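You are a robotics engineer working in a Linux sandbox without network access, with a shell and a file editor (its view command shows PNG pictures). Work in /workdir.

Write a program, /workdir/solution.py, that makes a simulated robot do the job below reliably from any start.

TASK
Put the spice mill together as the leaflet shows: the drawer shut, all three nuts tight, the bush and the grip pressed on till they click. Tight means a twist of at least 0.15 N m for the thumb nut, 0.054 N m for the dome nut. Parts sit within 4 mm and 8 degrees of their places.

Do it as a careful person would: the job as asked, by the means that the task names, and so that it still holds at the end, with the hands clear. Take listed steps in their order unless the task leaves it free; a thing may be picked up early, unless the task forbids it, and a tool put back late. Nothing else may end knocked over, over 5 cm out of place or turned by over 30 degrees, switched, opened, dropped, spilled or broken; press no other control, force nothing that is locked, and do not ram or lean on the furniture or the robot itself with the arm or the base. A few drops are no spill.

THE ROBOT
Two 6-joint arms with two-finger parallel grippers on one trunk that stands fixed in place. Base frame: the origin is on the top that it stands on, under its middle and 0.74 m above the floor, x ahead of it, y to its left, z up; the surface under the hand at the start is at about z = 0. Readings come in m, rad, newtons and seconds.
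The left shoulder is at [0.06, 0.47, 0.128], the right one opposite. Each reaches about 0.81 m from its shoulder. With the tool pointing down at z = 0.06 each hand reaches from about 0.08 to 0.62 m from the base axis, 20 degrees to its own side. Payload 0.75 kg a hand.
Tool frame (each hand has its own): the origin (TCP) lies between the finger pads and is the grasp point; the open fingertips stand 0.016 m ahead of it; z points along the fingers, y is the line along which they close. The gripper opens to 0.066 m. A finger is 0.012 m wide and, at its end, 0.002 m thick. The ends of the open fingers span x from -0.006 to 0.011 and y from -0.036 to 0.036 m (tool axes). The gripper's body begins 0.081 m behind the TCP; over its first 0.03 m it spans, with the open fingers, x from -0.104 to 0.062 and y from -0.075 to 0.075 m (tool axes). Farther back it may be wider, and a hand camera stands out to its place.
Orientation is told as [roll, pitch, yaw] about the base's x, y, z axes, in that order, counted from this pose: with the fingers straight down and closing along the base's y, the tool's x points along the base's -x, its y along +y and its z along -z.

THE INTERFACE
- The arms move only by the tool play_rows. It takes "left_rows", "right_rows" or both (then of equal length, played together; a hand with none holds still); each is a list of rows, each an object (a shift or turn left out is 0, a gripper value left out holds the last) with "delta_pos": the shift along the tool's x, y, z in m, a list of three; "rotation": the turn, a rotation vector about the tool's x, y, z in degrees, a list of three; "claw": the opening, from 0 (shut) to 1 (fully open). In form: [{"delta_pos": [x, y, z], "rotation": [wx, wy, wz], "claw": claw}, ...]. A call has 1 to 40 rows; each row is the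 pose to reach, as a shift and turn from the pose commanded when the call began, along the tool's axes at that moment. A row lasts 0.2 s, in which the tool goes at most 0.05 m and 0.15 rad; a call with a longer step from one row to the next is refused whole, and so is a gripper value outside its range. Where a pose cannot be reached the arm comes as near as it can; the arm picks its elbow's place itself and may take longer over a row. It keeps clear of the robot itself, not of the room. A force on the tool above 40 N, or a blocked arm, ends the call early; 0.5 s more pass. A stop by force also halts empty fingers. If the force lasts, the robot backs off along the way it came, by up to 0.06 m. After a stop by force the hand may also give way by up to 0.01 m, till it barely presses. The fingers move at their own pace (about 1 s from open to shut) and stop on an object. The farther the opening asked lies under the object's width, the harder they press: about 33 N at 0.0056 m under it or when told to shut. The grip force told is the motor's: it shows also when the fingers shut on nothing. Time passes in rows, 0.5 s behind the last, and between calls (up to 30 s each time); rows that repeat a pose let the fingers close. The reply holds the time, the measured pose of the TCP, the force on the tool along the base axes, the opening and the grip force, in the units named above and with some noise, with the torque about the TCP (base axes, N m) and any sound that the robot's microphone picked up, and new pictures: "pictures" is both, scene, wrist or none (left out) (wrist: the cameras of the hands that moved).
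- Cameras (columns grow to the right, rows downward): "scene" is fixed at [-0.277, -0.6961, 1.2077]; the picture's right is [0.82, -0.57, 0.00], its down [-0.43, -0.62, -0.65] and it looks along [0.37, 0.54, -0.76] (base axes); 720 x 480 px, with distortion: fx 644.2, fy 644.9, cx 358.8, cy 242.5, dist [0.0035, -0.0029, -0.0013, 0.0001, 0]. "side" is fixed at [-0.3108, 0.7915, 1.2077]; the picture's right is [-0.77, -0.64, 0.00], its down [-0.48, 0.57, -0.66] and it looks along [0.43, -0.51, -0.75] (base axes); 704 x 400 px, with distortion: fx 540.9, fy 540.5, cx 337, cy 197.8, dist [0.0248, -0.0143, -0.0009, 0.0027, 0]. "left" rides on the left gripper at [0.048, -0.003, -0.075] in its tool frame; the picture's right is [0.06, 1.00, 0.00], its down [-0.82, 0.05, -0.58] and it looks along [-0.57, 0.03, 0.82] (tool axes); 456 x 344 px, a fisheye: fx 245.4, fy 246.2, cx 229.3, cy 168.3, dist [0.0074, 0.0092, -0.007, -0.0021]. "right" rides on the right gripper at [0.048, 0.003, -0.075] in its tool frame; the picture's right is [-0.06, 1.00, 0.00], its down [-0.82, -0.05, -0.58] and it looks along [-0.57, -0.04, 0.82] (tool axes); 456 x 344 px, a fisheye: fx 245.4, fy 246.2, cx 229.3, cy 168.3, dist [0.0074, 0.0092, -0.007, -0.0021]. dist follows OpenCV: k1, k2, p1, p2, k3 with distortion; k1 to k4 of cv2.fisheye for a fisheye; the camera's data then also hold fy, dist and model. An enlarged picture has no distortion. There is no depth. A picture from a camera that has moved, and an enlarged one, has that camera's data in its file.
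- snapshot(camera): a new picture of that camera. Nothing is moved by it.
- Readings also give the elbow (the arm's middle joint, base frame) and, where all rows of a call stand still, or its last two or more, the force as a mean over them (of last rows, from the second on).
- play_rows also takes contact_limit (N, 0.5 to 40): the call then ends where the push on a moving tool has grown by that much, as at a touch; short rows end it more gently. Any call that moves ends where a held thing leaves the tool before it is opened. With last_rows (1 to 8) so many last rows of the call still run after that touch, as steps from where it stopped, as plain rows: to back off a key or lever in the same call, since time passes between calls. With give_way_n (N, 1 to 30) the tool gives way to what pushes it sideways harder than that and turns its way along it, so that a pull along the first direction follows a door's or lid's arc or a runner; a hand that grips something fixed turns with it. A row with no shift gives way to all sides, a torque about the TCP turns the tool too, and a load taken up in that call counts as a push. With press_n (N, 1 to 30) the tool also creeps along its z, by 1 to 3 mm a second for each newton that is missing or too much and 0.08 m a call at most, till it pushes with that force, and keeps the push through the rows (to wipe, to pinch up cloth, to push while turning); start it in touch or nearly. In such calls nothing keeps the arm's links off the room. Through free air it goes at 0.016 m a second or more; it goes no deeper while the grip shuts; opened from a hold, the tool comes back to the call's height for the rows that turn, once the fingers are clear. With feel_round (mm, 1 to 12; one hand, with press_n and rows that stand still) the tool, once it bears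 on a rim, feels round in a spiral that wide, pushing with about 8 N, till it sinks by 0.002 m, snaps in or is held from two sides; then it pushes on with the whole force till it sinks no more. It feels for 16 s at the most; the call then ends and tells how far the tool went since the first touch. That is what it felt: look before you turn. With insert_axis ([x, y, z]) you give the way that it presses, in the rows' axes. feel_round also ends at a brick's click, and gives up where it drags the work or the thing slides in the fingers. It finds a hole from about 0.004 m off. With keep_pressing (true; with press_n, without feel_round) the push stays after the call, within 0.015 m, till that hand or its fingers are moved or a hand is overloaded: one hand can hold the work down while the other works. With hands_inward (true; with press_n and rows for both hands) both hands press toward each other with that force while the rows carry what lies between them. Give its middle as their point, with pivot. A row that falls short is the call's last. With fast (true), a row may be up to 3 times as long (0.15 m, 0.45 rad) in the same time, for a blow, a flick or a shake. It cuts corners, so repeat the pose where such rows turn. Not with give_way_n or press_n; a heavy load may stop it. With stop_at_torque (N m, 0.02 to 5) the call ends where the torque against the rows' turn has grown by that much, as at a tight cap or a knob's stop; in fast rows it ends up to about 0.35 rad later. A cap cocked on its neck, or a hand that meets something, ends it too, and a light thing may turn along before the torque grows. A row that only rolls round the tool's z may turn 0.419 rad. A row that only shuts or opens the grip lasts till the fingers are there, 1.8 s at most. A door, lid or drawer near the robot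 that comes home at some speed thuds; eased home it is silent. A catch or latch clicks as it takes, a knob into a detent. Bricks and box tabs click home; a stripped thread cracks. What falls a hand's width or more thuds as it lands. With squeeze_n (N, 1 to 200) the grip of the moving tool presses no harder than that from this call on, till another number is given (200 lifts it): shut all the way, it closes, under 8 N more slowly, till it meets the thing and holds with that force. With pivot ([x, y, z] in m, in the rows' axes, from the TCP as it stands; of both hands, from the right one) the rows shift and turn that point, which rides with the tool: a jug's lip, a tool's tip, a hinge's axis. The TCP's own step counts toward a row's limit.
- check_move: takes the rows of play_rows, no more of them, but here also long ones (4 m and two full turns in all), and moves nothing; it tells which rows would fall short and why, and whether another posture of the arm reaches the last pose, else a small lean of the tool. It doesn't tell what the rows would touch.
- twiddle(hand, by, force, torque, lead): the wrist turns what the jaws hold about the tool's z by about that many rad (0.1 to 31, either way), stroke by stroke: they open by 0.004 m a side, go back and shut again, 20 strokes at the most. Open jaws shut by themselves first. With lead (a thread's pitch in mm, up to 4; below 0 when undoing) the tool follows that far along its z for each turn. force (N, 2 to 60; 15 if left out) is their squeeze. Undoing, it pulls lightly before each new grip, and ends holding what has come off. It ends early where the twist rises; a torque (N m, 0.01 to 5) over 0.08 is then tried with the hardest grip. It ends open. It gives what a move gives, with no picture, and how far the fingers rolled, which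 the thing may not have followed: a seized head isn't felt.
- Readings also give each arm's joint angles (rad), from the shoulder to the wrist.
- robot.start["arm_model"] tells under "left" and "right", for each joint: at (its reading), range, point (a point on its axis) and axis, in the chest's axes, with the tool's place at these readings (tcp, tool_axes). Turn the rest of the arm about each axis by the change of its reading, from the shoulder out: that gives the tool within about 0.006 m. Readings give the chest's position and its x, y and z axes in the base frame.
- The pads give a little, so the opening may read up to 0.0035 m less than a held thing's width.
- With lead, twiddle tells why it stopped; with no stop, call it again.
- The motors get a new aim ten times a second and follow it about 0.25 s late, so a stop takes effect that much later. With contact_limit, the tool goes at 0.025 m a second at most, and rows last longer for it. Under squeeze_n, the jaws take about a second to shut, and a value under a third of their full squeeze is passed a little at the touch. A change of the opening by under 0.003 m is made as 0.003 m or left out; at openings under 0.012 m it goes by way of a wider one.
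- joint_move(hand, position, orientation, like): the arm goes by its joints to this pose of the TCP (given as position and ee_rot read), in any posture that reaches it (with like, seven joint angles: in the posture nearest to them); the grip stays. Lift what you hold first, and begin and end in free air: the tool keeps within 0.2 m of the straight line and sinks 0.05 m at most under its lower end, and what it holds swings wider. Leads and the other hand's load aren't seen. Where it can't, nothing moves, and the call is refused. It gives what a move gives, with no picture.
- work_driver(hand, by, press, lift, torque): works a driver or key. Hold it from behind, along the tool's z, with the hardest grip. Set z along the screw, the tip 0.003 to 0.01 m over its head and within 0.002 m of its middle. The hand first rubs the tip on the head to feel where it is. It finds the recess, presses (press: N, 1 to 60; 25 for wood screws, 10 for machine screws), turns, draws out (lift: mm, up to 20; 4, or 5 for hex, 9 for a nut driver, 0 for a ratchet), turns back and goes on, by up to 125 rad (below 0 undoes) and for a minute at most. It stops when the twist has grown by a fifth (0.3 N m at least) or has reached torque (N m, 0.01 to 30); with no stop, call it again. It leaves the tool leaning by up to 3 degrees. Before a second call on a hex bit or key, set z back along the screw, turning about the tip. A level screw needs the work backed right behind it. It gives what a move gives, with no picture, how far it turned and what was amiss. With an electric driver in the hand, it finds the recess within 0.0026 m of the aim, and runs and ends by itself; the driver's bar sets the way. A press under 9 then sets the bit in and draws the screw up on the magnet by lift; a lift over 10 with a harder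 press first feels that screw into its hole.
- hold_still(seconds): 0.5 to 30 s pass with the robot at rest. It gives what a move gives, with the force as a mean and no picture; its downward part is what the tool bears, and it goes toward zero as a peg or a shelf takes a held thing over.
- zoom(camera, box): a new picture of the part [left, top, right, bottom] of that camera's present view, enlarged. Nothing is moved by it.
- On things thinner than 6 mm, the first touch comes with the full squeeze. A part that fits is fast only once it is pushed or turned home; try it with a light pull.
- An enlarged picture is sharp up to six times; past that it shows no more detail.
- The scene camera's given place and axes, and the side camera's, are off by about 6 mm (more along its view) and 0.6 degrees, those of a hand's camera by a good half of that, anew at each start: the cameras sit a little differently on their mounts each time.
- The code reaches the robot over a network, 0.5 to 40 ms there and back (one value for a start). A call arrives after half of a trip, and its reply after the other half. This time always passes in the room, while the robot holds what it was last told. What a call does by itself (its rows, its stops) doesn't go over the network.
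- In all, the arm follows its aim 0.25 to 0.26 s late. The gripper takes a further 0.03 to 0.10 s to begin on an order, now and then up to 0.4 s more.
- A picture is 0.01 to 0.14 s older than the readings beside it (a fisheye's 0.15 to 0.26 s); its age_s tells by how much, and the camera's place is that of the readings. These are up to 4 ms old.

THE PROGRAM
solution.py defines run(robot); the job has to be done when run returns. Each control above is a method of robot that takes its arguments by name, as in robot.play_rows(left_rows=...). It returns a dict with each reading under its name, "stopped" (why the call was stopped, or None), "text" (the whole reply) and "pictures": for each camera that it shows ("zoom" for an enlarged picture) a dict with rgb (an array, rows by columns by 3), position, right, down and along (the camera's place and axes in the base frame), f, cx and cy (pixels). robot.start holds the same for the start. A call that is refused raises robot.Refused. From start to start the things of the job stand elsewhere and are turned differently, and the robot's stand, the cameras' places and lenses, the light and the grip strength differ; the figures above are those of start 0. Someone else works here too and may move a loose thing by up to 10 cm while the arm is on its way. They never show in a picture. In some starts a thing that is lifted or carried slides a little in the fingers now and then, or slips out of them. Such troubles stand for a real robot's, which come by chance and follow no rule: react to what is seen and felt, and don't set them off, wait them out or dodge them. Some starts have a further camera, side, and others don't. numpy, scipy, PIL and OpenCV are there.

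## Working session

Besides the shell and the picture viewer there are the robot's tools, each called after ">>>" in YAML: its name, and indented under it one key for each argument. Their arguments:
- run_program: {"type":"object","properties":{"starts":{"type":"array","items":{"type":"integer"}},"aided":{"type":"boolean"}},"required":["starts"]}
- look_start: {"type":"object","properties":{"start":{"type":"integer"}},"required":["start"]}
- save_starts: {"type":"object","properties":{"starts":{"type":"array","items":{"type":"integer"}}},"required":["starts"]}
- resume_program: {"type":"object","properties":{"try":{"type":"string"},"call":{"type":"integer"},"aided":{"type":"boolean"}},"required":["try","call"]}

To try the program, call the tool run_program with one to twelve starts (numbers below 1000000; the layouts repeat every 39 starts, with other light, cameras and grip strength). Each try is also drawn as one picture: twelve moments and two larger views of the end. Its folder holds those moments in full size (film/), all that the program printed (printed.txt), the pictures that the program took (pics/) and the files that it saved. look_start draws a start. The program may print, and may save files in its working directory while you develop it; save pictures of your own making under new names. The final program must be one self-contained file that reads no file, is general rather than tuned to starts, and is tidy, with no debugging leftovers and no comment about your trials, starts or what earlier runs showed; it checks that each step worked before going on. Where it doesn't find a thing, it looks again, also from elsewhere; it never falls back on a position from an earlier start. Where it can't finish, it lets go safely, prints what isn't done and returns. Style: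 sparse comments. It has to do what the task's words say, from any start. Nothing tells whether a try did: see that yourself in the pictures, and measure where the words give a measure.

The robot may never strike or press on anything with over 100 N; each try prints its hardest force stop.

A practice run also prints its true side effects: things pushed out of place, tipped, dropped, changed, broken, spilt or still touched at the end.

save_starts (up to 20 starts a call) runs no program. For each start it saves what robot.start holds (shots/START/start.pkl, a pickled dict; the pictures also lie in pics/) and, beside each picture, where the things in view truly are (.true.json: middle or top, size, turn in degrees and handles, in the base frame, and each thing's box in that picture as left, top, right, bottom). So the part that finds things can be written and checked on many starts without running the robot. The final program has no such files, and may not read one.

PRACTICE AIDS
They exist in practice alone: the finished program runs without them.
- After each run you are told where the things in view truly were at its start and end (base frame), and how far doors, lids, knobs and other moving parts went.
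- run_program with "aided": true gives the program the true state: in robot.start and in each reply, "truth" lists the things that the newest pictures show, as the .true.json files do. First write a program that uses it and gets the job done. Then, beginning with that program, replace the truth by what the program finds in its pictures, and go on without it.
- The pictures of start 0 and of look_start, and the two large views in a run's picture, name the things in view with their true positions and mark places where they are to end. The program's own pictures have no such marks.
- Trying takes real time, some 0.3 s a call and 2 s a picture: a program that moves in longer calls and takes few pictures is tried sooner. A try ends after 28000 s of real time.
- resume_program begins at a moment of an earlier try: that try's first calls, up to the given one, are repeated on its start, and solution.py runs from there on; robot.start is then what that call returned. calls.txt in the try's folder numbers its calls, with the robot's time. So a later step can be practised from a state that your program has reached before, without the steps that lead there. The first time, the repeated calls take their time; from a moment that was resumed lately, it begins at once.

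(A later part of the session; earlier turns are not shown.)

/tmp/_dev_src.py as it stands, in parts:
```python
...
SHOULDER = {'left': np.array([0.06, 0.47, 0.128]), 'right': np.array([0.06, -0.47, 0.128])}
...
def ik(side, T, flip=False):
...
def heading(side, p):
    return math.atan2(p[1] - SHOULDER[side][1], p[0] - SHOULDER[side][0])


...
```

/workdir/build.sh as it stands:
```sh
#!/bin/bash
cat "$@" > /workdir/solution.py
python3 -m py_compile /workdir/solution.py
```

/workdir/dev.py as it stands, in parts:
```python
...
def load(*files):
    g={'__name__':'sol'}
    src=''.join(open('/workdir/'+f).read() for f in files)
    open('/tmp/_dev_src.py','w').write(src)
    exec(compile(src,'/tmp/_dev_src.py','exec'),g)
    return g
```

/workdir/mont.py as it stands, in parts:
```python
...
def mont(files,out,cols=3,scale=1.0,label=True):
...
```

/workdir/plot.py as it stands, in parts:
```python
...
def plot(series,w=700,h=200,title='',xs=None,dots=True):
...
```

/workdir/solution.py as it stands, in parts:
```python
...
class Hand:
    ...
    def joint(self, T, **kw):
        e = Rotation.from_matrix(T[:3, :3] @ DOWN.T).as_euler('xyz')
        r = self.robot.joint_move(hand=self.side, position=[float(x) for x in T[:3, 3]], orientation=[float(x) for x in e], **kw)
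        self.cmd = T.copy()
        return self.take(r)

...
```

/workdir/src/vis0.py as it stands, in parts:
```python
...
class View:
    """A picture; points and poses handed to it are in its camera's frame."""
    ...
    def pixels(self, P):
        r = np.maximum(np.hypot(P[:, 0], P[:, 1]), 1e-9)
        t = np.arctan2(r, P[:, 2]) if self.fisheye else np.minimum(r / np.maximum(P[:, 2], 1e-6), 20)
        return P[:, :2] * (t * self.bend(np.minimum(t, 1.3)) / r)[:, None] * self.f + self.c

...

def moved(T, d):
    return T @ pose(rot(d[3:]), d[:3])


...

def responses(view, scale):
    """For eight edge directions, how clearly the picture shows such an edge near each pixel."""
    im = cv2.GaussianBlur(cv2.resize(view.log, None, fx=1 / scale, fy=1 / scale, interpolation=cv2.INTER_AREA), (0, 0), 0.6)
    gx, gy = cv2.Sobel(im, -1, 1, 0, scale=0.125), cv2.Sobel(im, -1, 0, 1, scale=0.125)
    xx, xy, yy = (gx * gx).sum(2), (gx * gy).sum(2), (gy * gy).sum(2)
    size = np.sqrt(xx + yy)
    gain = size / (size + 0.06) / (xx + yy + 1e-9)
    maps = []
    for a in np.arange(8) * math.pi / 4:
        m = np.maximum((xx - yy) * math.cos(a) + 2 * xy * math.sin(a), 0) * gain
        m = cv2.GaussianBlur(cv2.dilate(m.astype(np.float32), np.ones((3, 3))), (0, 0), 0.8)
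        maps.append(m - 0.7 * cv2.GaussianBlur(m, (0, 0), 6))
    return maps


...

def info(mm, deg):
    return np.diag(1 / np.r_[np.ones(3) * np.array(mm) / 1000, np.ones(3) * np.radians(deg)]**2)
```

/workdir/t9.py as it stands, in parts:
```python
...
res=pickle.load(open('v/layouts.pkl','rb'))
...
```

View /workdir/v/a.png

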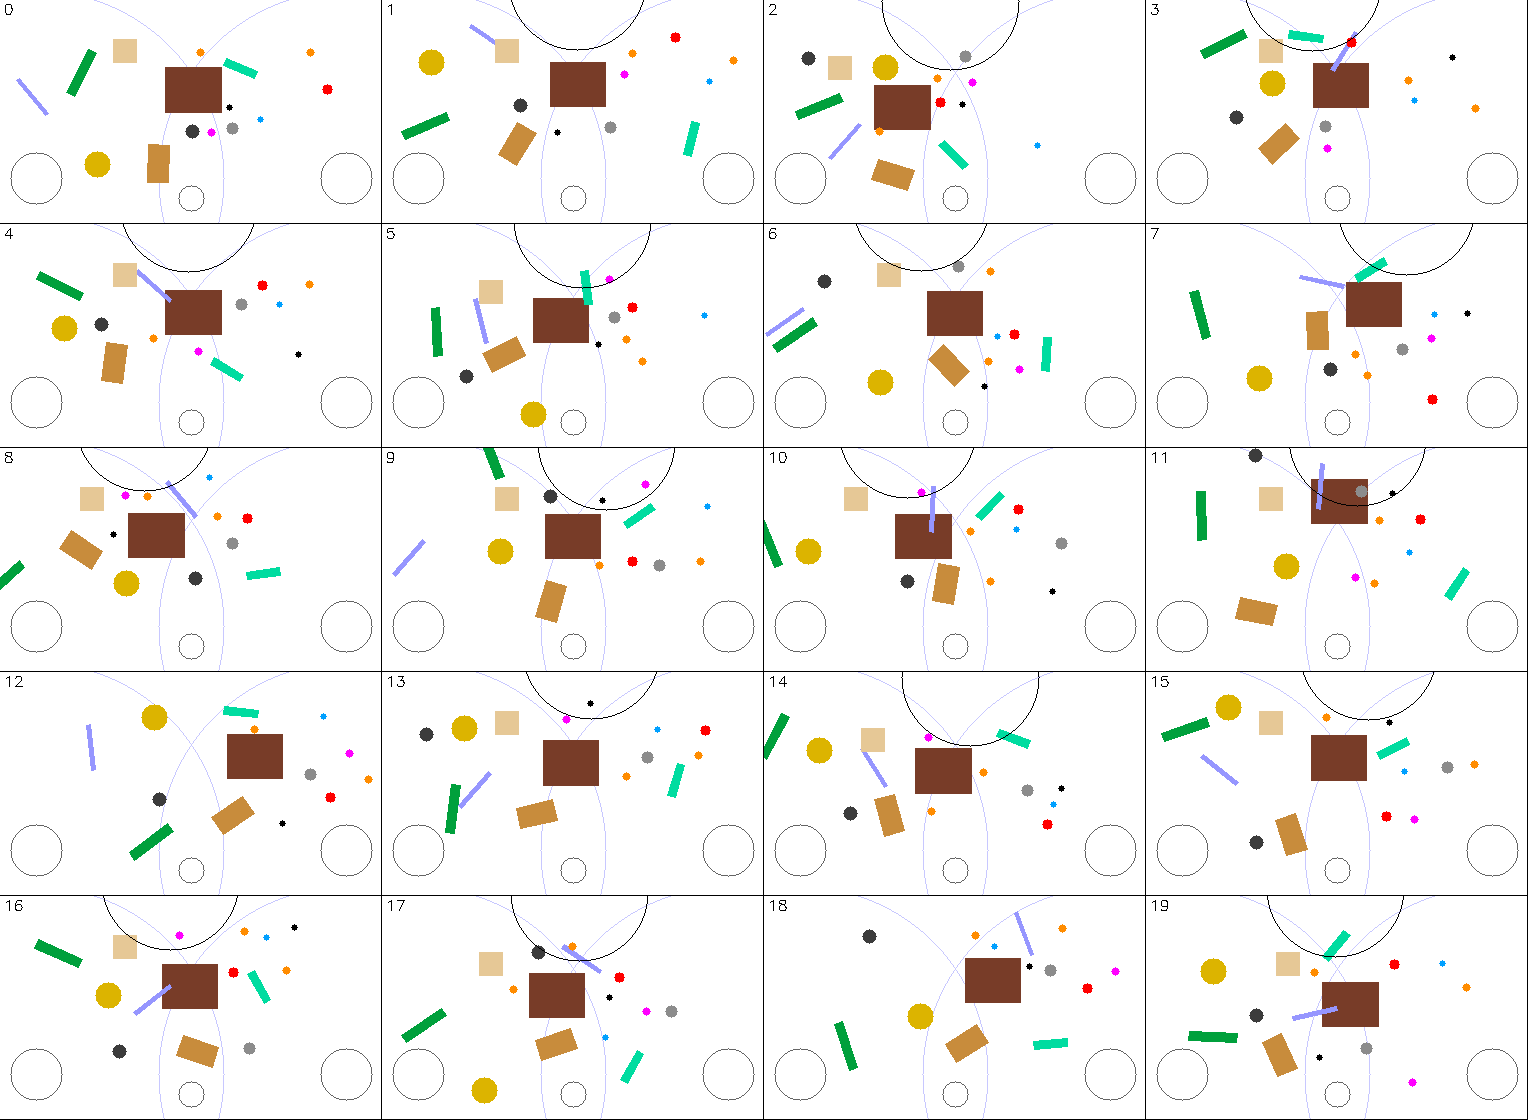

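View /workdir/v/b.png

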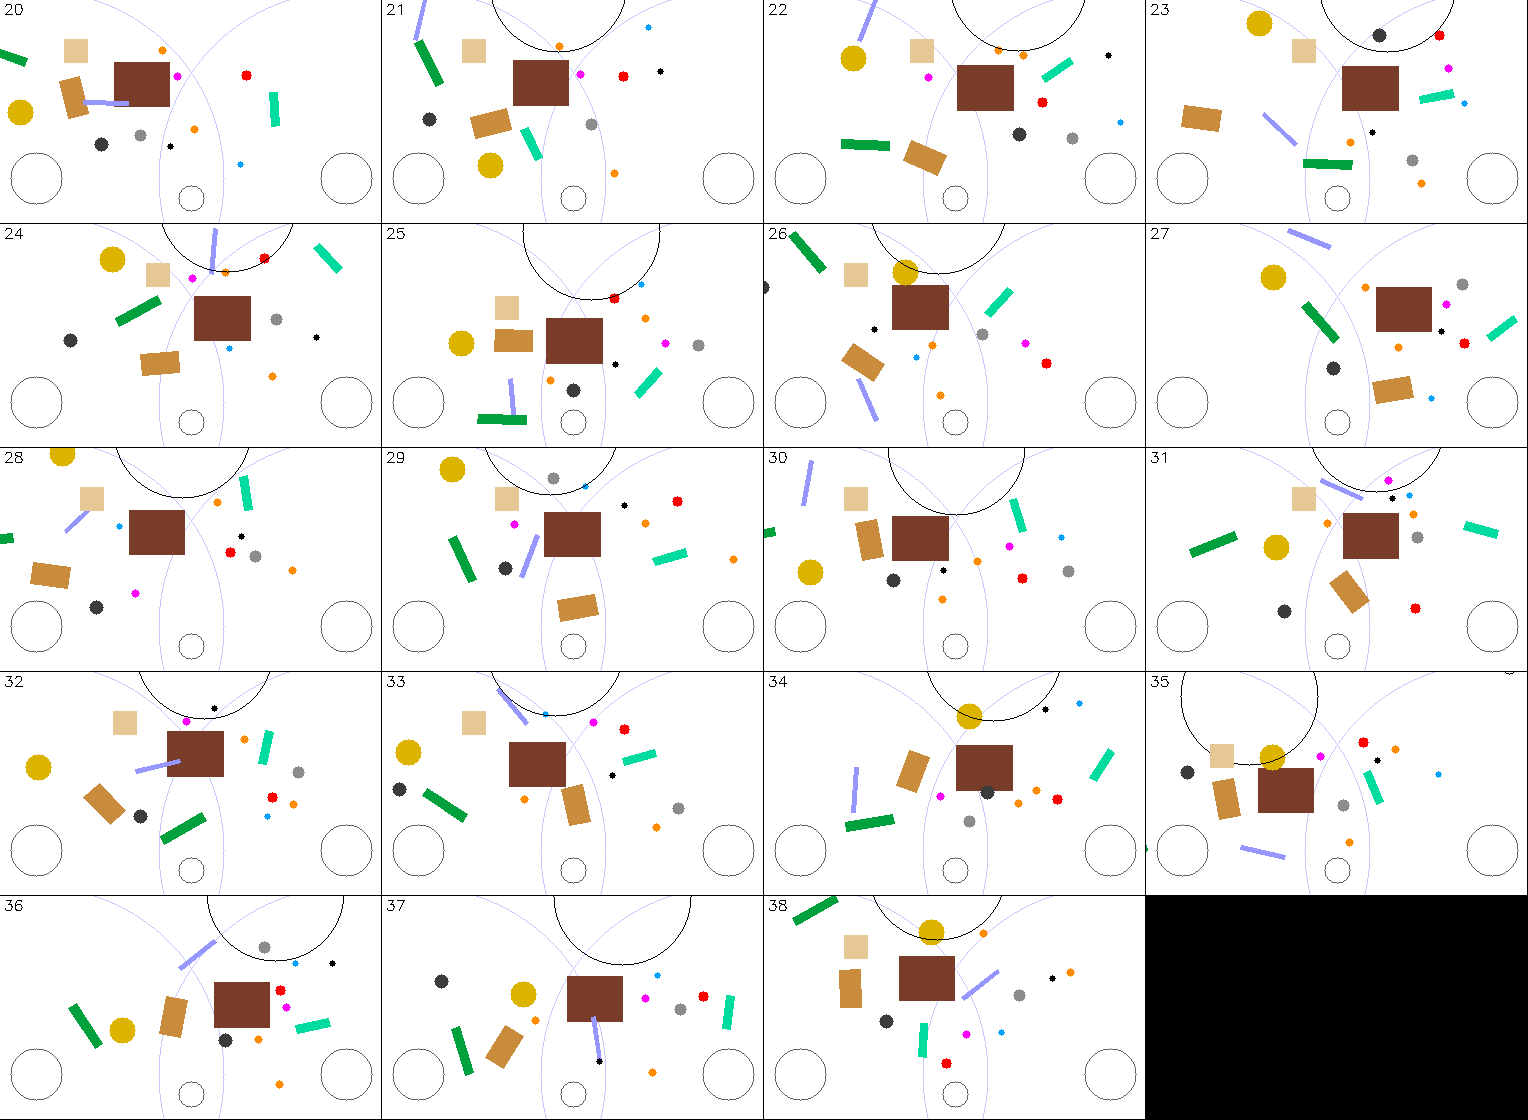

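```bash
cd /workdir && cat > /tmp/a.py <<'EOF'
import sys;sys.path.insert(0,'/workdir')
from t6 import *
L=pickle.load(open('runs/009_start0/log.pkl','rb'))
ims=[l['pic']['rgb'] for l in L if l['tag']=='osnap']+[l['pic']['rgb'] for l in L if l['tag']=='ozoom']
mont(ims,'v/a.png',4,0.8)
mont([f'shots/{s}/pics/000_{c}.png' for s,c in((0,'side'),(19,'scene'),(7,'scene'),(5,'side'))],'v/b.png',2,0.9)
EOF
python3 /tmp/a.py
```

```text
(no output)
```

View /workdir/v/a.png

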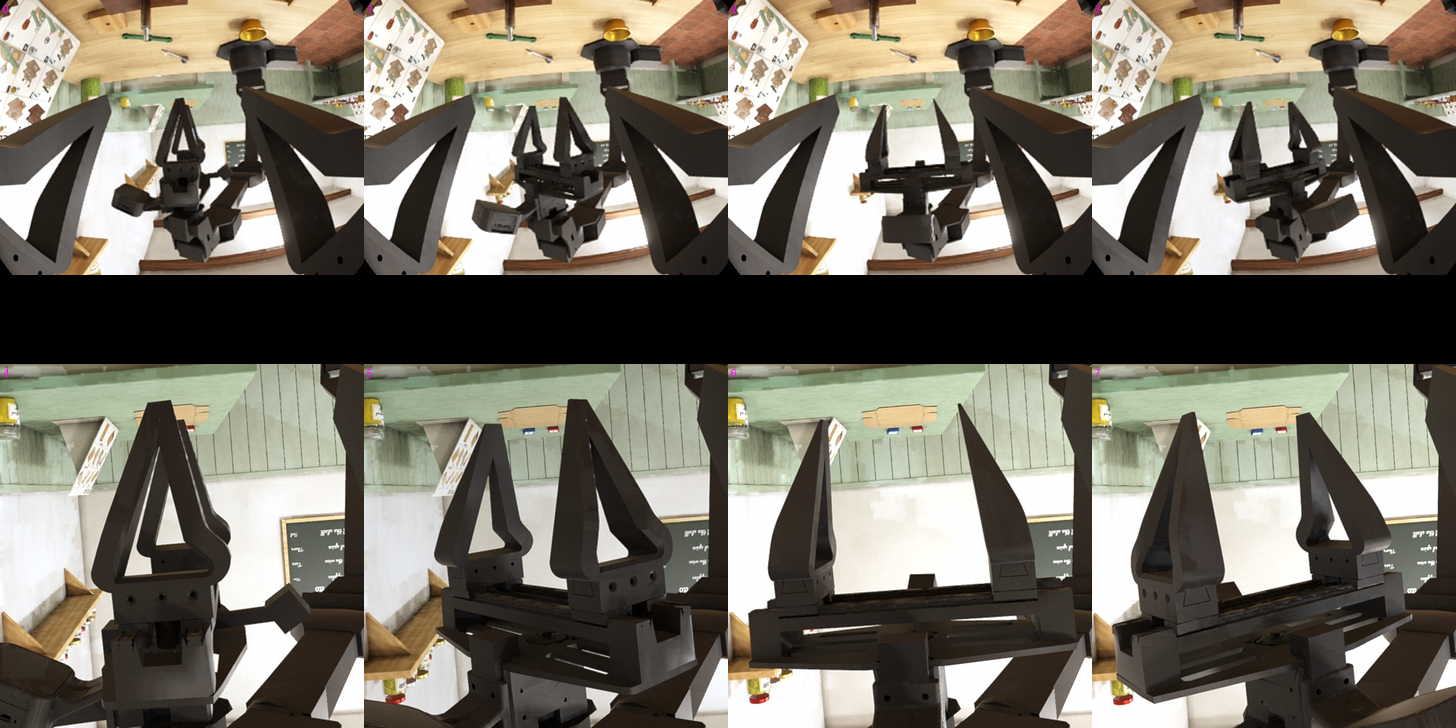

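View /workdir/v/b.png

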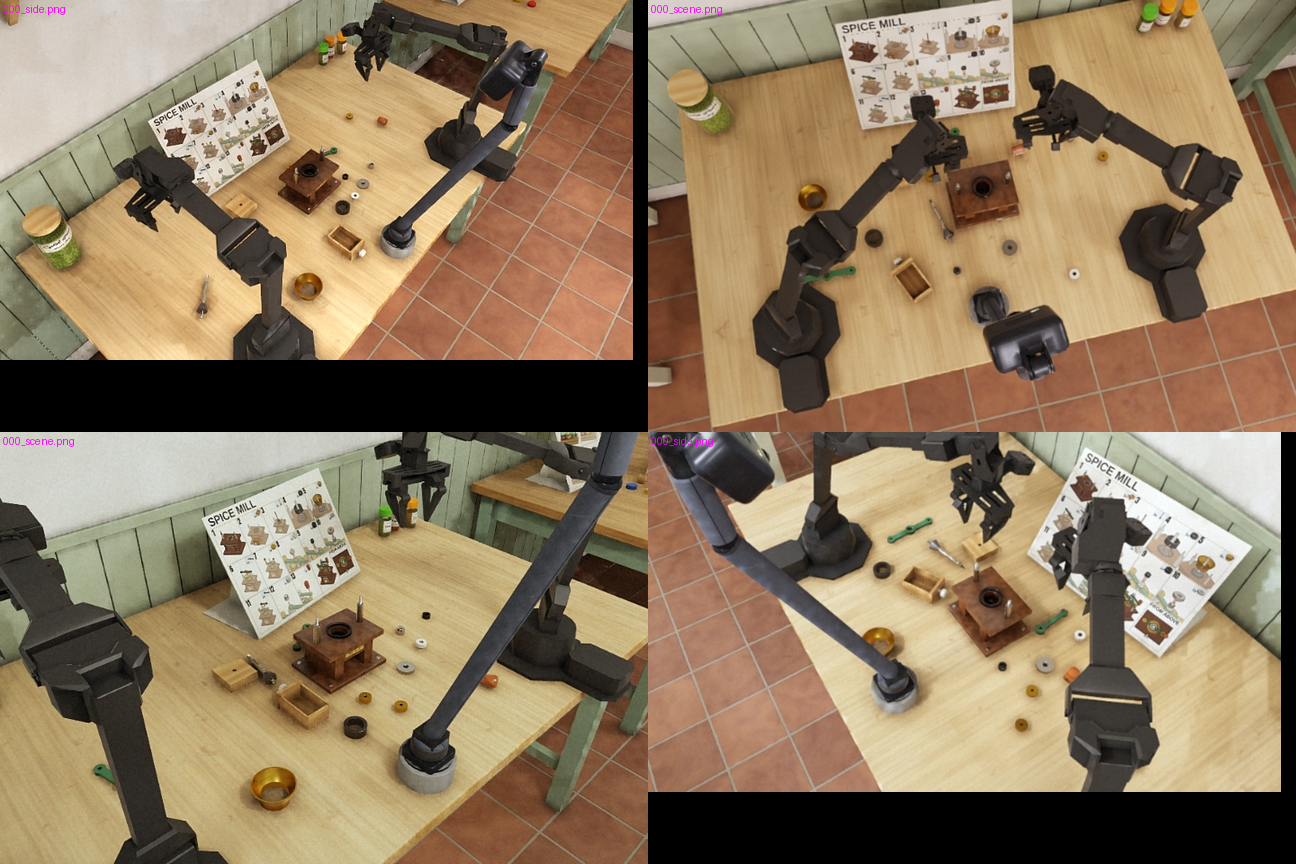

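```bash
cd /workdir && cat plot.py; cat > /tmp/a.py <<'EOF'
import sys;sys.path.insert(0,'/workdir')
from t6 import *
from plot import plot
L=pickle.load(open('runs/009_start0/log.pkl','rb'))
ims=[]
for side in('left','right'):
    l=[x for x in L if x['side']==side and x['tag'] in('init','hold','ramp','step','stephold','dither')]
    q=np.array([ik(side,x['T']) for x in l]);c=np.array([ik(side,x['cmd']) for x in l])
    for j in range(6): ims.append(plot([(c[:,j]-c[0,j])*1000,(q[:,j]-c[0,j])*1000],500,250,f'{side} {j}'))
    print([ (x['tag'],x['t']) for x in l[5:10]], c[0])
mont(ims,'v/a.png',3,1,False)
EOF
python3 /tmp/a.py; head -30 runs/009_start0/calls.txt | cut -c1-200
```

```text
import numpy as np, cv2
def plot(series,w=700,h=200,title='',xs=None,dots=True):
    im=np.full((h,w,3),255,np.uint8)
    lo=min(np.nanmin(s) for s in series);hi=max(np.nanmax(s) for s in series);hi+=1e-9
    n=max(len(s) for s in series)
    x=np.arange(n) if xs is None else np.array(xs); 
    cols=[(255,0,0),(0,0,255),(0,150,0),(200,120,0),(150,0,150),(0,150,150)]
    Y=lambda v:int(h-10-(v-lo)/(hi-lo)*(h-25))
    if lo<0<hi: cv2.line(im,(40,Y(0)),(w,Y(0)),(200,200,200),1)
    for s,c in zip(series,cols):
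        p=np.array([(int(40+(x[i]-x.min())/(np.ptp(x)+1e-12)*(w-50)),Y(v)) for i,v in enumerate(s) if np.isfinite(v)])
        if xs is None or not dots: cv2.polylines(im,[p],False,c,1,cv2.LINE_AA)
        if dots:
            for q in p: cv2.circle(im,tuple(map(int,q)),2,c,-1)
    for v in (lo,hi): cv2.putText(im,f'{v:.3g}',(0,Y(v)+4),0,0.38,(0,0,0))
    cv2.putText(im,title,(60,12),0,0.45,(0,0,0))
    return im
[('hold', 47.9), ('hold', 49.5), ('ramp', 50.3), ('ramp', 51.0), ('ramp', 51.8)] [ 1.02041038  0.60669972  0.79850993 -0.          1.73638301  0.02041038]
[('hold', 140.1), ('hold', 141.7), ('ramp', 142.4), ('ramp', 143.1), ('ramp', 143.9)] [ 0.61629694 -0.04213046  2.21765225  0.          0.96607087  0.11629694]
1 1.5 s joint_move
2 2.5 s play_rows
3 3.5 s hold_still
4 3.5 s snapshot
5 3.5 s zoom
6 4.9 s play_rows
7 5.9 s hold_still
8 5.9 s snapshot
9 6.0 s zoom
10 7.1 s play_rows
11 8.1 s hold_still
12 8.2 s snapshot
13 8.2 s zoom
14 9.5 s play_rows
15 10.6 s hold_still
16 10.6 s snapshot
17 10.6 s zoom
18 12.4 s play_rows
19 13.8 s joint_move
20 14.8 s play_rows
21 15.8 s hold_still
22 15.8 s snapshot
23 15.8 s zoom
24 17.2 s play_rows
25 18.2 s hold_still
26 18.2 s snapshot
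27 18.3 s zoom
28 19.6 s play_rows
29 20.6 s hold_still
30 20.7 s snapshot
```

View /workdir/v/a.png

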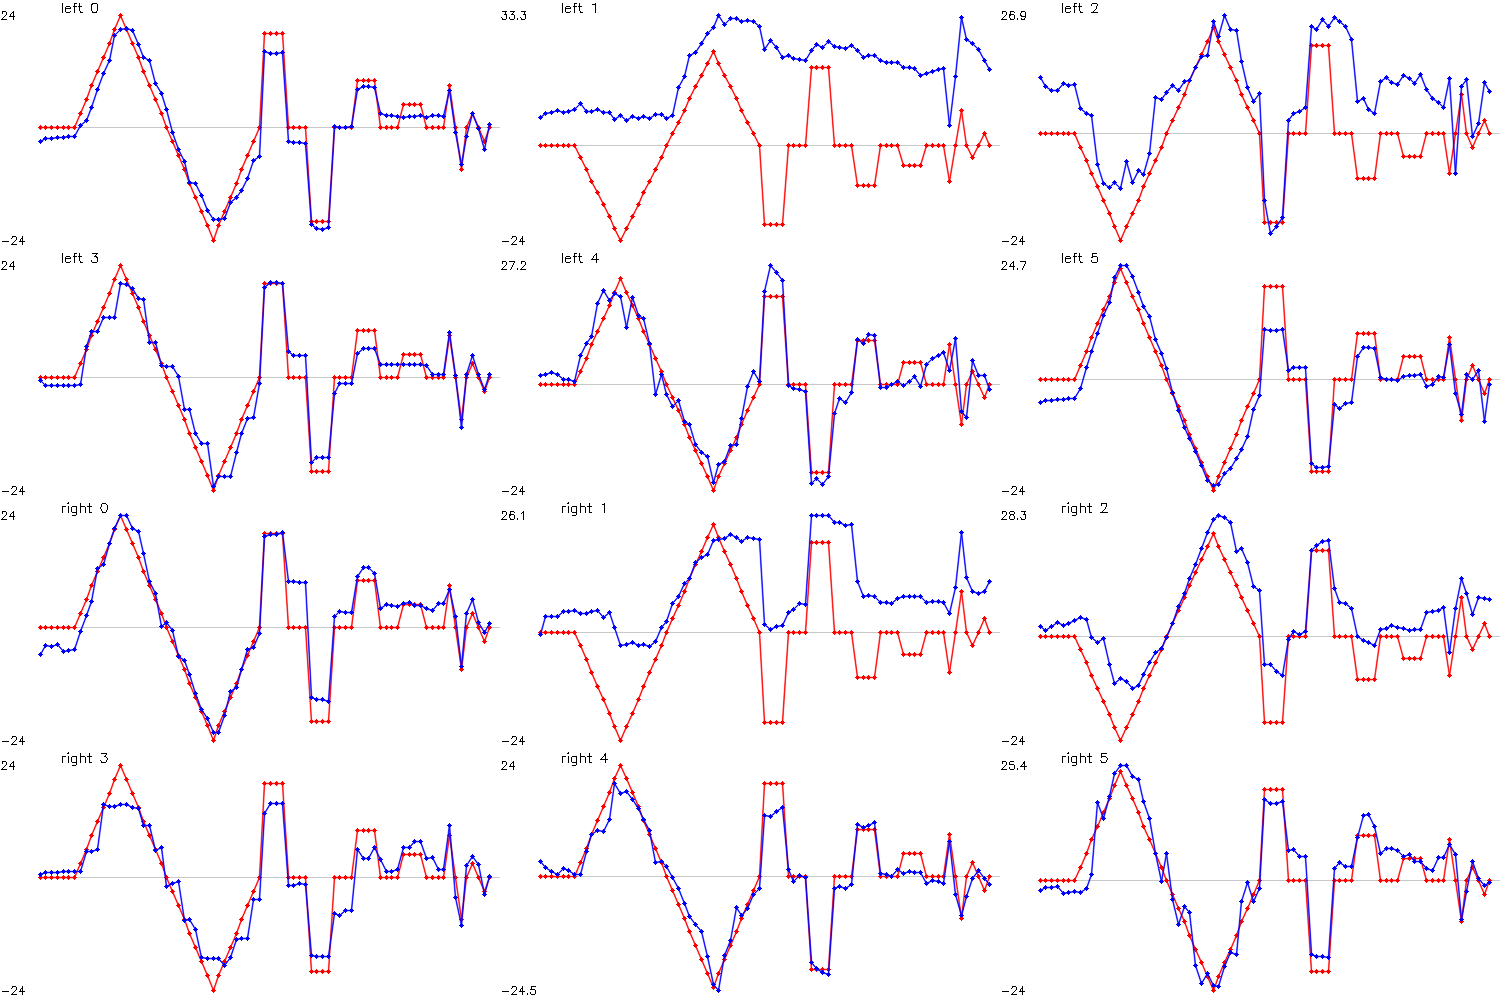

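```bash
cd /workdir && cat > /tmp/a.py <<'EOF'
import sys;sys.path.insert(0,'/workdir')
from t9 import *
np.set_printoptions(linewidth=200,suppress=True,precision=3)
R={'left':[],'right':[]};names={}
for st in res:
    for t in res[st]['things']:
        c=np.array(t['centre'])
        if t['name'] in col:
            s='left' if c[1]>0 else 'right'
            R[s].append((np.linalg.norm(c[:2]-SHOULDER[s][:2]),math.degrees(heading(s,c)),c[0],c[1],st,t['name']))
        else: names.setdefault(t['name'],[]).append((st,t,res[st]['W'][:2,3]))
for s in R:
    for k,n in enumerate(('r','hd','x','y')):
        a=sorted(R[s],key=lambda x:x[k]);print(s,n,[(round(float(x[k]),2),x[4],x[5]) for x in a[:3]+a[-4:]])
for n in names:
    print(n,len(names[n]))
    for st,t,m in names[n][:14 if 'eaflet' in n else 3]: print('  ',st,t['centre'],t['size'],t['yaw'],t['tilt'],np.array(t['centre'][:2])-m)
EOF
python3 /tmp/a.py
```

```text
left r [(0.15, 19, 'mill bridge'), (0.15, 17, 'mill bridge'), (0.15, 35, 'mill bridge'), (0.61, 17, 'thumb nut'), (0.61, 29, 'notched collar'), (0.61, 19, 'mill crank'), (0.63, 27, 'grinding spindle')]
left hd [(-103.97, 17, 'brass hopper'), (-101.79, 25, 'mill bridge'), (-96.21, 5, 'brass hopper'), (28.12, 30, 'mill bridge'), (28.61, 28, 'mill bridge'), (35.07, 8, 'mill bridge'), (64.11, 35, 'mill bridge')]
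left x [(0.01, 25, 'mill bridge'), (0.01, 17, 'brass hopper'), (0.02, 5, 'brass hopper'), (0.56, 38, 'mill bridge'), (0.58, 11, 'grinding ring'), (0.58, 9, 'mill bridge'), (0.58, 28, 'brass hopper')]
left y [(0.0, 25, 'grinding ring'), (0.0, 19, 'mill crank'), (0.0, 17, 'thumb nut'), (0.59, 26, 'grinding ring'), (0.61, 35, 'mill bridge'), (0.61, 28, 'mill bridge'), (0.62, 30, 'mill bridge')]
right r [(0.16, 1, 'mill crank'), (0.17, 22, 'notched collar'), (0.17, 11, 'mill crank'), (0.61, 13, 'spacer'), (0.61, 8, 'dome nut'), (0.62, 31, 'grinding spindle'), (0.62, 6, 'notched collar')]
right hd [(-17.63, 12, 'thumb nut'), (-10.12, 22, 'dome nut'), (-7.41, 27, 'mill crank'), (89.0, 37, 'thumb nut'), (94.26, 23, 'thumb nut'), (95.92, 19, 'nylon bush'), (99.0, 36, 'thumb nut')]
right x [(0.03, 36, 'thumb nut'), (0.04, 19, 'nylon bush'), (0.04, 23, 'thumb nut'), (0.51, 16, 'spacer'), (0.51, 8, 'dome nut'), (0.52, 21, 'dome nut'), (0.52, 24, 'grinding spindle')]
right y [(-0.54, 12, 'thumb nut'), (-0.5, 22, 'dome nut'), (-0.5, 27, 'mill crank'), (-0.01, 20, 'thumb nut'), (-0.01, 33, 'mill drawer'), (-0.0, 24, 'nylon bush'), (-0.0, 0, 'grinding ring')]
split peas jar 6
   0 [0.715, 0.65, 0.09] [0.096, 0.096, 0.18] -85.0 0 [0.388 0.657]
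   7 [0.715, 0.55, 0.09] [0.096, 0.096, 0.18] -85.0 0 [0.36  0.661]
   12 [0.715, 0.45, 0.09] [0.096, 0.096, 0.18] -85.0 0 [0.372 0.642]
leaflet 34
   1 [0.658, -0.013, 0.133] [0.42, 0.193, 0.265] -88.0 0 [0.314 0.   ]
   2 [0.594, 0.015, 0.133] [0.42, 0.193, 0.265] -84.0 0 [ 0.319 -0.145]
   3 [0.656, 0.076, 0.133] [0.42, 0.193, 0.265] -88.0 0 [0.316 0.087]
   4 [0.665, 0.01, 0.133] [0.42, 0.193, 0.265] -100.0 0 [0.333 0.017]
   5 [0.616, -0.028, 0.133] [0.42, 0.193, 0.265] -82.0 0 [ 0.308 -0.066]
   6 [0.667, 0.103, 0.133] [0.42, 0.193, 0.265] -102.0 0 [0.337 0.102]
   7 [0.657, -0.21, 0.133] [0.42, 0.193, 0.265] -79.0 0 [ 0.302 -0.099]
   8 [0.679, 0.143, 0.133] [0.42, 0.193, 0.265] -95.0 0 [0.345 0.037]
   9 [0.624, -0.101, 0.133] [0.42, 0.193, 0.265] -89.0 0 [ 0.293 -0.103]
   10 [0.659, 0.145, 0.133] [0.42, 0.193, 0.265] -97.0 0 [0.326 0.049]
   11 [0.636, -0.062, 0.133] [0.42, 0.193, 0.265] -91.0 0 [ 0.198 -0.055]
   13 [0.667, -0.056, 0.133] [0.42, 0.193, 0.265] -80.0 0 [ 0.343 -0.063]
   14 [0.583, -0.046, 0.133] [0.42, 0.193, 0.265] -84.0 0 [ 0.283 -0.082]
   15 [0.666, -0.093, 0.133] [0.42, 0.193, 0.265] -77.0 0 [ 0.326 -0.088]
cumin jar 1
   35 [0.615, -0.52, 0.046] [0.041, 0.041, 0.092] -58.0 0 [ 0.375 -0.676]
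```

```bash
cd /workdir && cat > src/geo.py <<'EOF'
"""Assembles the spice mill with two arms, guided by the hand cameras."""
import math

import cv2
import numpy as np
from scipy.spatial import ConvexHull
from scipy.spatial.transform import Rotation

MM = 0.001
DEG = math.pi / 180
EX, EY, EZ = np.eye(3)
DOWN = np.diag([-1.0, 1.0, -1.0])


class Trouble(Exception):
    pass


# ---------------------------------------------------------------- geometry

def norm(v):
    return float(np.linalg.norm(v))


def unit(v):
    return np.asarray(v, float) / norm(v)


def rot(v):
    return cv2.Rodrigues(np.asarray(v, float).reshape(3, 1))[0]


def rotvec(R):
    v = np.array([R[2, 1] - R[1, 2], R[0, 2] - R[2, 0], R[1, 0] - R[0, 1]]) / 2
    s, c = norm(v), (R[0, 0] + R[1, 1] + R[2, 2] - 1) / 2
    if c < -0.9:
        return Rotation.from_matrix(R).as_rotvec()
    return v * math.atan2(s, c) / s if s > 1e-12 else v


def ry(a):
    c, s = math.cos(a), math.sin(a)
    return np.array([[c, 0, s], [0, 1, 0], [-s, 0, c]])


def rz(a):
    c, s = math.cos(a), math.sin(a)
    return np.array([[c, -s, 0], [s, c, 0], [0, 0, 1]])


def pose(R=None, p=(0, 0, 0)):
    T = np.eye(4)
    if R is not None:
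        T[:3, :3] = R
    T[:3, 3] = p
    return T


def shift(x=0.0, y=0.0, z=0.0):
    return pose(None, (x, y, z))


def inv(T):
    return pose(T[:3, :3].T, -T[:3, :3].T @ T[:3, 3])


def apply(T, P):
    return np.asarray(P, float) @ T[:3, :3].T + T[:3, 3]


def moved(T, d):
    return T @ pose(rot(d[3:]), d[:3])


def offset(A, B):
    D = inv(A) @ B
    return np.concatenate([D[:3, 3], rotvec(D[:3, :3])])


def wrap(a, period=2 * math.pi):
    return (a + period / 2) % period - period / 2


def bearing(v):
    return math.atan2(v[1], v[0])


def info(mm, deg, R=np.eye(3)):
    """Information of a pose known to within mm and deg along the axes in which R is its attitude."""
    A = np.kron(np.eye(2), R)
    return A.T @ np.diag(1 / np.r_[np.ones(3) * mm * MM, np.ones(3) * deg * DEG]**2) @ A


def attitude(heading, lean=0.0, roll=0.0):
    """A tool pointing down, its tip swung by lean toward the heading."""
    return rz(heading) @ ry(-lean) @ DOWN @ rz(roll)
EOF
python3 - <<'EOF'
s=open('/workdir/src/vis0.py').read()
a=s.index('def moved(T, d):');b=s.index('def responses')
s=s[:a]+s[b:]
s=s[:s.index('def info(mm, deg)')].rstrip()+'\n'
open('/workdir/src/vis.py','w').write('\n'+s)
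EOF
cat > src/arm.py <<'EOF'


# ---------------------------------------------------------------- arms

SHOULDER = {'left': np.array([0.06, 0.47, 0.128]), 'right': np.array([0.06, -0.47, 0.128])}
SIGN = {'left': -1, 'right': 1}
UPPER, FORE, WRIST, BEND = math.hypot(0.06, 0.3), 0.3, 0.1997, math.atan2(0.06, 0.3)
LOW = np.array([-2.9, -1.6, BEND + 0.1, -2.0, 0.15, -2.9])
HIGH = np.array([2.9, 1.15, 3.0, 2.0, 2.14, 2.9])
MOUNT = {'left': pose(rot(np.radians([-28.09, -26.46, 83.63])), [0.0479, -0.00295, -0.07475]),
         'right': pose(rot(np.radians([-26.87, -28.54, 90.21])), [0.0479, 0.0028, -0.0757])}
OPEN = 0.066
PAD = np.array([0.0023, 0.0, 0.016])


def links(side, q):
    """The tool's pose, the elbow, the wrist and the joints' axes."""
    s = SIGN[side]
    A = rz(s * q[0])
    elbow = SHOULDER[side] + A @ ry(q[1]) @ [0.06, 0, 0.3]
    B = A @ ry(q[1] + q[2])
    wrist = elbow + B[:, 2] * FORE
    C = B @ rz(s * q[3])
    R = C @ ry(q[4]) @ rz(s * q[5])
    axes = np.array([s * EZ, A[:, 1], A[:, 1], s * B[:, 2], C[:, 1], s * R[:, 2]])
    return pose(R, wrist + R[:, 2] * WRIST), elbow, wrist, axes


def fk(side, q):
    return links(side, q)[0]


def jacobian(side, q, point):
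    _, elbow, wrist, axes = links(side, q)
    on = np.array([SHOULDER[side], SHOULDER[side], elbow, wrist, wrist, wrist])
    return np.vstack([np.cross(axes, point - on).T, axes.T])


def ik(side, T):
    s = SIGN[side]
    w = T[:3, 3] - T[:3, 2] * WRIST - SHOULDER[side]
    h, r, d = bearing(w), math.hypot(w[0], w[1]), norm(w)
    if d > UPPER + FORE - 1e-4 or r < 0.06:
        return None
    q1 = math.atan2(r, w[2]) - math.acos((UPPER**2 + d * d - FORE**2) / (2 * UPPER * d)) - BEND
    q2 = math.pi - math.acos((UPPER**2 + FORE**2 - d * d) / (2 * UPPER * FORE)) + BEND
    M = (rz(h) @ ry(q1 + q2)).T @ T[:3, :3]
    q = np.array([s * h, q1, q2, s * bearing(M[:, 2]), math.acos(np.clip(M[2, 2], -1, 1)), s * math.atan2(M[2, 1], -M[2, 0])])
    return q if np.all(q >= LOW) and np.all(q <= HIGH) else None


def heading(side, p):
    return bearing(np.asarray(p)[:2] - SHOULDER[side][:2])


def weight(side, q):
    """The torque of the arm's own weight on each joint."""
    T, elbow, wrist, axes = links(side, q)
    lumps = [(0.3 * SHOULDER[side] + 0.7 * elbow, 0.79), (0.4 * elbow + 0.6 * wrist, 0.73), (apply(T, [-0.008, 0, -0.1]), 0.72)]
    on = [SHOULDER[side], SHOULDER[side], elbow, wrist, wrist, wrist]
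    first = [0, 0, 1, 2, 2, 2]
    return np.array([9.81 * sum(m * ((p - o)[0] * a[1] - (p - o)[1] * a[0]) for p, m in lumps[k:]) for o, a, k in zip(on, axes, first)])


SAG = np.array([0, 3.0, 2.5, 0, 0, 0]) * 0.001
DRAG = np.array([2, 5, 4, 2, 2, 2]) * 0.001
DRAG_BY_LOAD = np.array([0, 1.5, 1.0, 0, 0, 0]) * 0.001


class Arm:
    """Joint vectors are true angles: the readings plus self.zero."""

    def __init__(self, robot, side):
        self.robot, self.side = robot, side
        self.zero, self.mount = np.zeros(6), MOUNT[side]
        self.sent = None
        self.take(robot.start)

    @property
    def q(self):
        return self.read + self.zero

    @property
    def aim(self):
        return self.sent + self.zero

    @property
    def T(self):
        return fk(self.side, self.q)

    @property
    def camera(self):
        return self.T @ self.mount

    def take(self, reply):
        s = self.side
        q = np.delete(np.array(reply[s + '_joint angles'], float), 2)
        R = Rotation.from_euler('xyz', reply[s + '_ee_rot']).as_matrix() @ DOWN
        T = fk(s, q)
        w = np.array([1e4] * 3 + [1e3] * 3)
        e = np.r_[reply[s + '_position'] - T[:3, 3], rotvec(R @ T[:3, :3].T)] * w
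        J = jacobian(s, q, T[:3, 3]) * w[:, None]
        self.read = q + np.linalg.solve(J.T @ J + np.eye(6) / 0.0015**2, J.T @ e)
        self.opening = reply[s + '_opening']
        self.force = np.array(reply[s + '_contact_force'])
        self.reply = reply
        return reply

    def lead(self, q, way):
        """How far the aim has to lie from q for joints that arrive there moving this way."""
        load = weight(self.side, q)
        return -SAG * load + way * (DRAG + DRAG_BY_LOAD * np.abs(load))

    def hold(self):
        """Aims at the present posture, so that the aim is known again."""
        self.sent = self.read + self.lead(self.q, 0)
        T = fk(self.side, self.sent)
        angles = Rotation.from_matrix(T[:3, :3] @ DOWN.T).as_euler('xyz')
        self.take(self.robot.joint_move(hand=self.side, position=T[:3, 3].tolist(), orientation=angles.tolist(),
                                        like=np.insert(self.sent, 2, 0).tolist()))

    def send(self, aims, speed=1.0, claw=None, rest=0, **options):
        """Plays the way through these joint aims; tells whether it got to the end."""
        if self.sent is None:
            self.hold()
        path, last = [], self.sent
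        for aim in aims:
            aim = aim - self.zero
            probes = [fk(self.side, last + (aim - last) * t) for t in np.linspace(0, 1, 7)]
            steps = [offset(a, b) for a, b in zip(probes, probes[1:])]
            n = max(1, math.ceil(6 * max(max(norm(d[:3]) / 0.046, norm(d[3:]) / 0.14) for d in steps) / speed))
            path += [last + (aim - last) * (i + 1) / n for i in range(n)]
            last = aim
        path += [last] * rest
        while path:
            back = inv(fk(self.side, self.sent))
            rows = [back @ fk(self.side, q) for q in path[:40]]
            rows = [{'delta_pos': D[:3, 3].tolist(), 'rotation': np.degrees(rotvec(D[:3, :3])).tolist()} for D in rows]
            if claw is not None:
                rows[0]['claw'] = float(np.clip(claw / OPEN, 0, 1))
            self.take(self.robot.play_rows(**{self.side + '_rows': rows}, **options))
            if self.reply['stopped']:
                self.sent = None
                return False
            self.sent, path = path[:40][-1], path[40:]
        return True

    def go(self, path, **options):
        aims, last = [], self.q
        for q in path:
            aims.append(q + self.lead(q, np.clip((q - last) / 0.004, -1, 1)))
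            last = q
        return self.send(aims, **options)

    def wait(self, seconds=0.5):
        self.take(self.robot.hold_still(seconds=seconds))

    def snapshot(self):
        self.wide = View(self.robot.snapshot(camera=self.side)['pictures'][self.side])
        return self.wide

    def zoom(self, points, margin=0.0):
        """An enlarged picture that holds these points of the room."""
        P = apply(inv(self.camera), points)
        px = self.wide.pixels(P)
        lo, hi = px.min(0), px.max(0)
        size = np.array([self.wide.w, self.wide.h]) - 1
        half = np.clip((hi - lo).max() / 2 + margin * self.wide.f[0] / norm(P.mean(0)), 28, 160)
        mid = np.clip((lo + hi) / 2, half, size - half)
        box = np.r_[mid - half, mid + half].round().astype(int).tolist()
        return View(self.robot.zoom(camera=self.side, box=box)['pictures']['zoom'])

    def gaze(self, target, azimuth, slant, distance, roll=0.0):
        """The tool pose whose camera sees the target in the upper half of its picture."""
        R = attitude(azimuth, slant - 22 * DEG, roll)
        eye = np.asarray(target) - distance * R @ ry(-22 * DEG) @ EZ
        return pose(R, eye - R @ self.mount[:3, 3])
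EOF
cat > src/room.py <<'EOF'


# ---------------------------------------------------------------- clearance

def finger_points():
    rows = []
    for z in (16, 10, 3, -5, -14, -23, -32, -42, -54, -67, -80):
        t = min(1.2, (16 - z) / 56)
        half, inner, outer = 5.5 + 15 * t, 0.6 + 4 * t, min(2 + 20 * t, 23)
        rows += [(2.3 * max(0, 1 - t) + x, y, z) for x in np.linspace(-half, half, 3 if t < 0.5 else 5) for y in (inner, outer)]
    return np.array(rows) * MM


FINGER = finger_points()
PALM = np.array([(x, y, -96, 16) for x in (-9, 9) for y in range(-60, 61, 20)]
                + [(50, 0, -84, 15), (32, 0, -96, 10), (-86, 0, -116, 31), (-45, 0, -130, 20)]
                + [(0, 0, z, 40) for z in (-135, -170, -200)]) * MM


def hand_balls(opening):
    """The hand as rows of x, y, z and radius in the tool's frame."""
    F = np.c_[FINGER + [0, opening / 2, 0], np.zeros(len(FINGER))]
    return np.vstack([F, F * [1, -1, 1, 1], PALM])


def arm_balls(side, q, hand):
    T, elbow, wrist, _ = links(side, q)
    t = np.linspace(0, 1, 7)[:, None]
    return np.vstack([np.c_[apply(T, hand[:, :3]), hand[:, 3]], np.c_[elbow + (wrist - elbow) * t, np.full(7, 0.045)]])


class Block:
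    """An obstacle: a box, or a cylinder along its z where no y is given (mm)."""

    def __init__(self, x, y, z, at=(0, 0), T=np.eye(4)):
        self.round = y is None
        x, y = ((-x, x), (-x, x)) if self.round else (x, y)
        spans = np.array([x, y, z], float) * MM
        self.half = (spans[:, 1] - spans[:, 0]) / 2
        self.T = T @ pose(None, spans.mean(1) + np.r_[at, 0] * MM)

    def placed(self, T):
        other = Block.__new__(Block)
        other.round, other.half, other.T = self.round, self.half, T @ self.T
        return other

    def distance(self, P):
        L = np.abs((P - self.T[:3, 3]) @ self.T[:3, :3])
        d = np.c_[np.hypot(L[:, 0], L[:, 1]), L[:, 2]] - self.half[1:] if self.round else L - self.half
        return np.linalg.norm(np.maximum(d, 0), axis=1) + np.minimum(d.max(1), 0)


def clearance(balls, blocks, enough=0.04):
    """The least gap between balls and blocks, as far as it is under enough."""
    P, r = balls[:, :3], balls[:, 3]
    least = enough
    for b in blocks:
        near = ((P - b.T[:3, 3])**2).sum(1) < (norm(b.half) + least + r)**2
        if near.any():
            least = min(least, (b.distance(P[near]) - r[near]).min())
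    return least


FIXTURES = [Block(48, None, (0, 75)), Block(30, None, (0, 700), T=pose(ry(-20 * DEG))),
            *(Block(r, None, z, 1000 * p[:2]) for p in SHOULDER.values() for r, z in ((108, (0, 22)), (62, (0, 170))))]
EOF
cat > exp/log.py <<'EOF'


import pickle, time
LOG = []
_send = Arm.send
def _logged(self, aims, *a, **k):
    before = self.read.copy()
    ok = _send(self, aims, *a, **k)
    LOG.append(dict(tag='move', side=self.side, before=before, read=self.read.copy(), sent=None if self.sent is None else self.sent.copy(), t=self.reply['t'], f=self.force, opening=self.opening, stopped=self.reply['stopped'], zero=self.zero.copy()))
    return ok
Arm.send = _logged
_vinit = View.__init__
def _keep(self, pic):
    _vinit(self, pic); self.pic = pic
View.__init__ = _keep
def rec(arm, v, tag, **k):
    LOG.append(dict(tag=tag, side=arm.side, read=arm.read.copy(), opening=arm.opening, pic=v.pic, t=arm.reply['t'], **k))
def dump():
    pickle.dump(LOG, open('log.pkl', 'wb'))
EOF
cat > exp/e5.py <<'EOF'


def run(robot):
    arms = [Arm(robot, s) for s in ('left', 'right')]
    things = [t for t in robot.start['truth'] if 'jar' not in t['name'] and t['name'] != 'leaflet']
    LOG.append(dict(tag='truth', things=robot.start['truth']))
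    mill = next(np.array(m) for key, m in MILLS if any(norm(np.array(t['centre']) - key) < 0.003 for t in things if t['name'] == 'mill drawer'))
    def at(arm, hd, r, z, lean=0):
        hd = hd * DEG * SIGN[arm.side]
        return ik(arm.side, pose(attitude(hd, lean * DEG), [*(SHOULDER[arm.side][:2] + r * np.array([math.cos(hd), math.sin(hd)])), z]))
    for arm in arms:
        arm.go([at(arm, 0, 0.2, 0.28)])
    for arm in arms:
        done = set()
        for hd, r, z in ((-35, 0.19, 0.28), (10, 0.19, 0.28), (50, 0.19, 0.28), (90, 0.19, 0.28), (85, 0.38, 0.26), (45, 0.42, 0.26), (5, 0.42, 0.26)):
            arm.go([at(arm, hd, r, z)], rest=2)
            v = arm.snapshot(); rec(arm, v, 'survey')
            for i, t in enumerate(things):
                P = apply(inv(arm.camera), [t['centre']]); px = v.pixels(P)[0]
                if i not in done and 50 < px[0] < 406 and 20 < px[1] < (200 if abs(px[0] - 228) < 70 else 135) and (t['centre'][1] * SIGN[arm.side] < 0.05):
                    done.add(i)
                    rec(arm, arm.zoom([t['centre']], max(t['size']) / 2 + 0.025), 'part', thing=t)
        c = mill + [0, 0, 0.07]
        for daz, slant, dist, roll in ((0, 50, 0.32, 0), (-25, 45, 0.3, 0.3), (25, 45, 0.3, -0.3), (0, 65, 0.33, 0), (0, 30, 0.28, 0)):
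            q = ik(arm.side, arm.gaze(c, heading(arm.side, c) + daz * DEG, slant * DEG, dist, roll))
            if q is None: continue
            arm.go([q], rest=2)
            rec(arm, arm.snapshot(), 'snap')
            rec(arm, arm.zoom([c], 0.135), 'mill')
        arm.go([at(arm, 20, 0.22, 0.28), at(arm, -10, 0.2, 0.28)])
    dump()
EOF
python3 - <<'EOF'
import pickle,numpy as np
res=pickle.load(open('/workdir/v/layouts.pkl','rb'))
fix={11:(0.335,0.0),25:(0.245,0.0)}
M=[([t['centre'] for t in r['things'] if t['name']=='mill drawer'][0],[*(fix.get(s) or np.round(r['W'][:2,3],3).tolist()),0]) for s,r in res.items()]
open('/workdir/exp/mills.py','w').write('\nMILLS = '+repr(M)+'\n')
EOF
./build.sh src/geo.py src/vis.py src/arm.py src/room.py exp/log.py exp/mills.py exp/e5.py && python3 - <<'EOF'
import sys;sys.path.insert(0,'/workdir')
from solution import *
class A: side='left';mount=MOUNT['left']
for hd, r, z in ((-35, 0.19, 0.28), (85, 0.38, 0.26), (45, 0.42, 0.26),(20,0.22,0.28)):
    hd=-hd*DEG;q=ik('left', pose(attitude(hd, 0), [*(SHOULDER['left'][:2] + r * np.array([math.cos(hd), math.sin(hd)])), z]));print(q,weight('left',q))
for daz, slant, dist, roll in ((0, 50, 0.32, 0), (-25, 45, 0.3, 0.3), (25, 45, 0.3, -0.3), (0, 65, 0.33, 0), (0, 30, 0.28, 0)):
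    c=np.array([0.34,0,0.07]);T=Arm.gaze(A,c,heading('left',c)+daz*DEG,slant*DEG,dist,roll);print(T[:3,3].round(3),ik('left',T))
EOF
```

```text
[-6.10865238e-01 -5.41339416e-01  1.89825154e+00 -0.00000000e+00
  1.78468053e+00 -9.44260199e-17] [ 0.00000000e+00  1.35972773e+00  3.38684450e+00 -8.88320667e-17
  5.65056000e-02 -1.02439277e-19]
[ 1.48352986e+00  7.49473861e-02  1.37208386e+00 -0.00000000e+00
  1.69456141e+00 -2.74593477e-18] [0.00000000e+00 5.05547611e+00 3.43843142e+00 3.75238902e-17
 5.65056000e-02 2.18311859e-20]
[ 7.85398163e-01  2.22028759e-01  1.17361765e+00 -0.00000000e+00
  1.74594625e+00  1.37826840e-17] [ 0.00000000e+00  5.86047872e+00  3.41235874e+00 -1.40906037e-16
  5.65056000e-02  2.18496162e-19]
[ 3.49065850e-01 -4.44735510e-01  1.83091996e+00 -0.00000000e+00
  1.75540821e+00  1.14226277e-18] [ 0.00000000e+00  1.93480257e+00  3.40658950e+00 -3.98212713e-17
  5.65056000e-02 -8.48925938e-19]
[0.257 0.146 0.232] [ 1.02318219 -0.24103668  1.89575098  0.00576952  0.99821586 -0.01224638]
[0.348 0.137 0.234] [ 0.73917409  0.06475059  1.52657361  0.27781655  1.25579093 -1.07786251]
[0.218 0.064 0.233] [ 1.31949553  0.04821271  1.54962008 -0.27594768  1.24724736  1.07127562]
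[0.233 0.185 0.187] [ 1.0186     -0.49335555  2.35881499  0.0202633   0.52578622 -0.02843297]
[0.3   0.072 0.245] [ 1.02676311e+00  2.78755305e-01  1.14828826e+00  9.39211131e-04
  1.57492589e+00 -6.67895065e-03]
```

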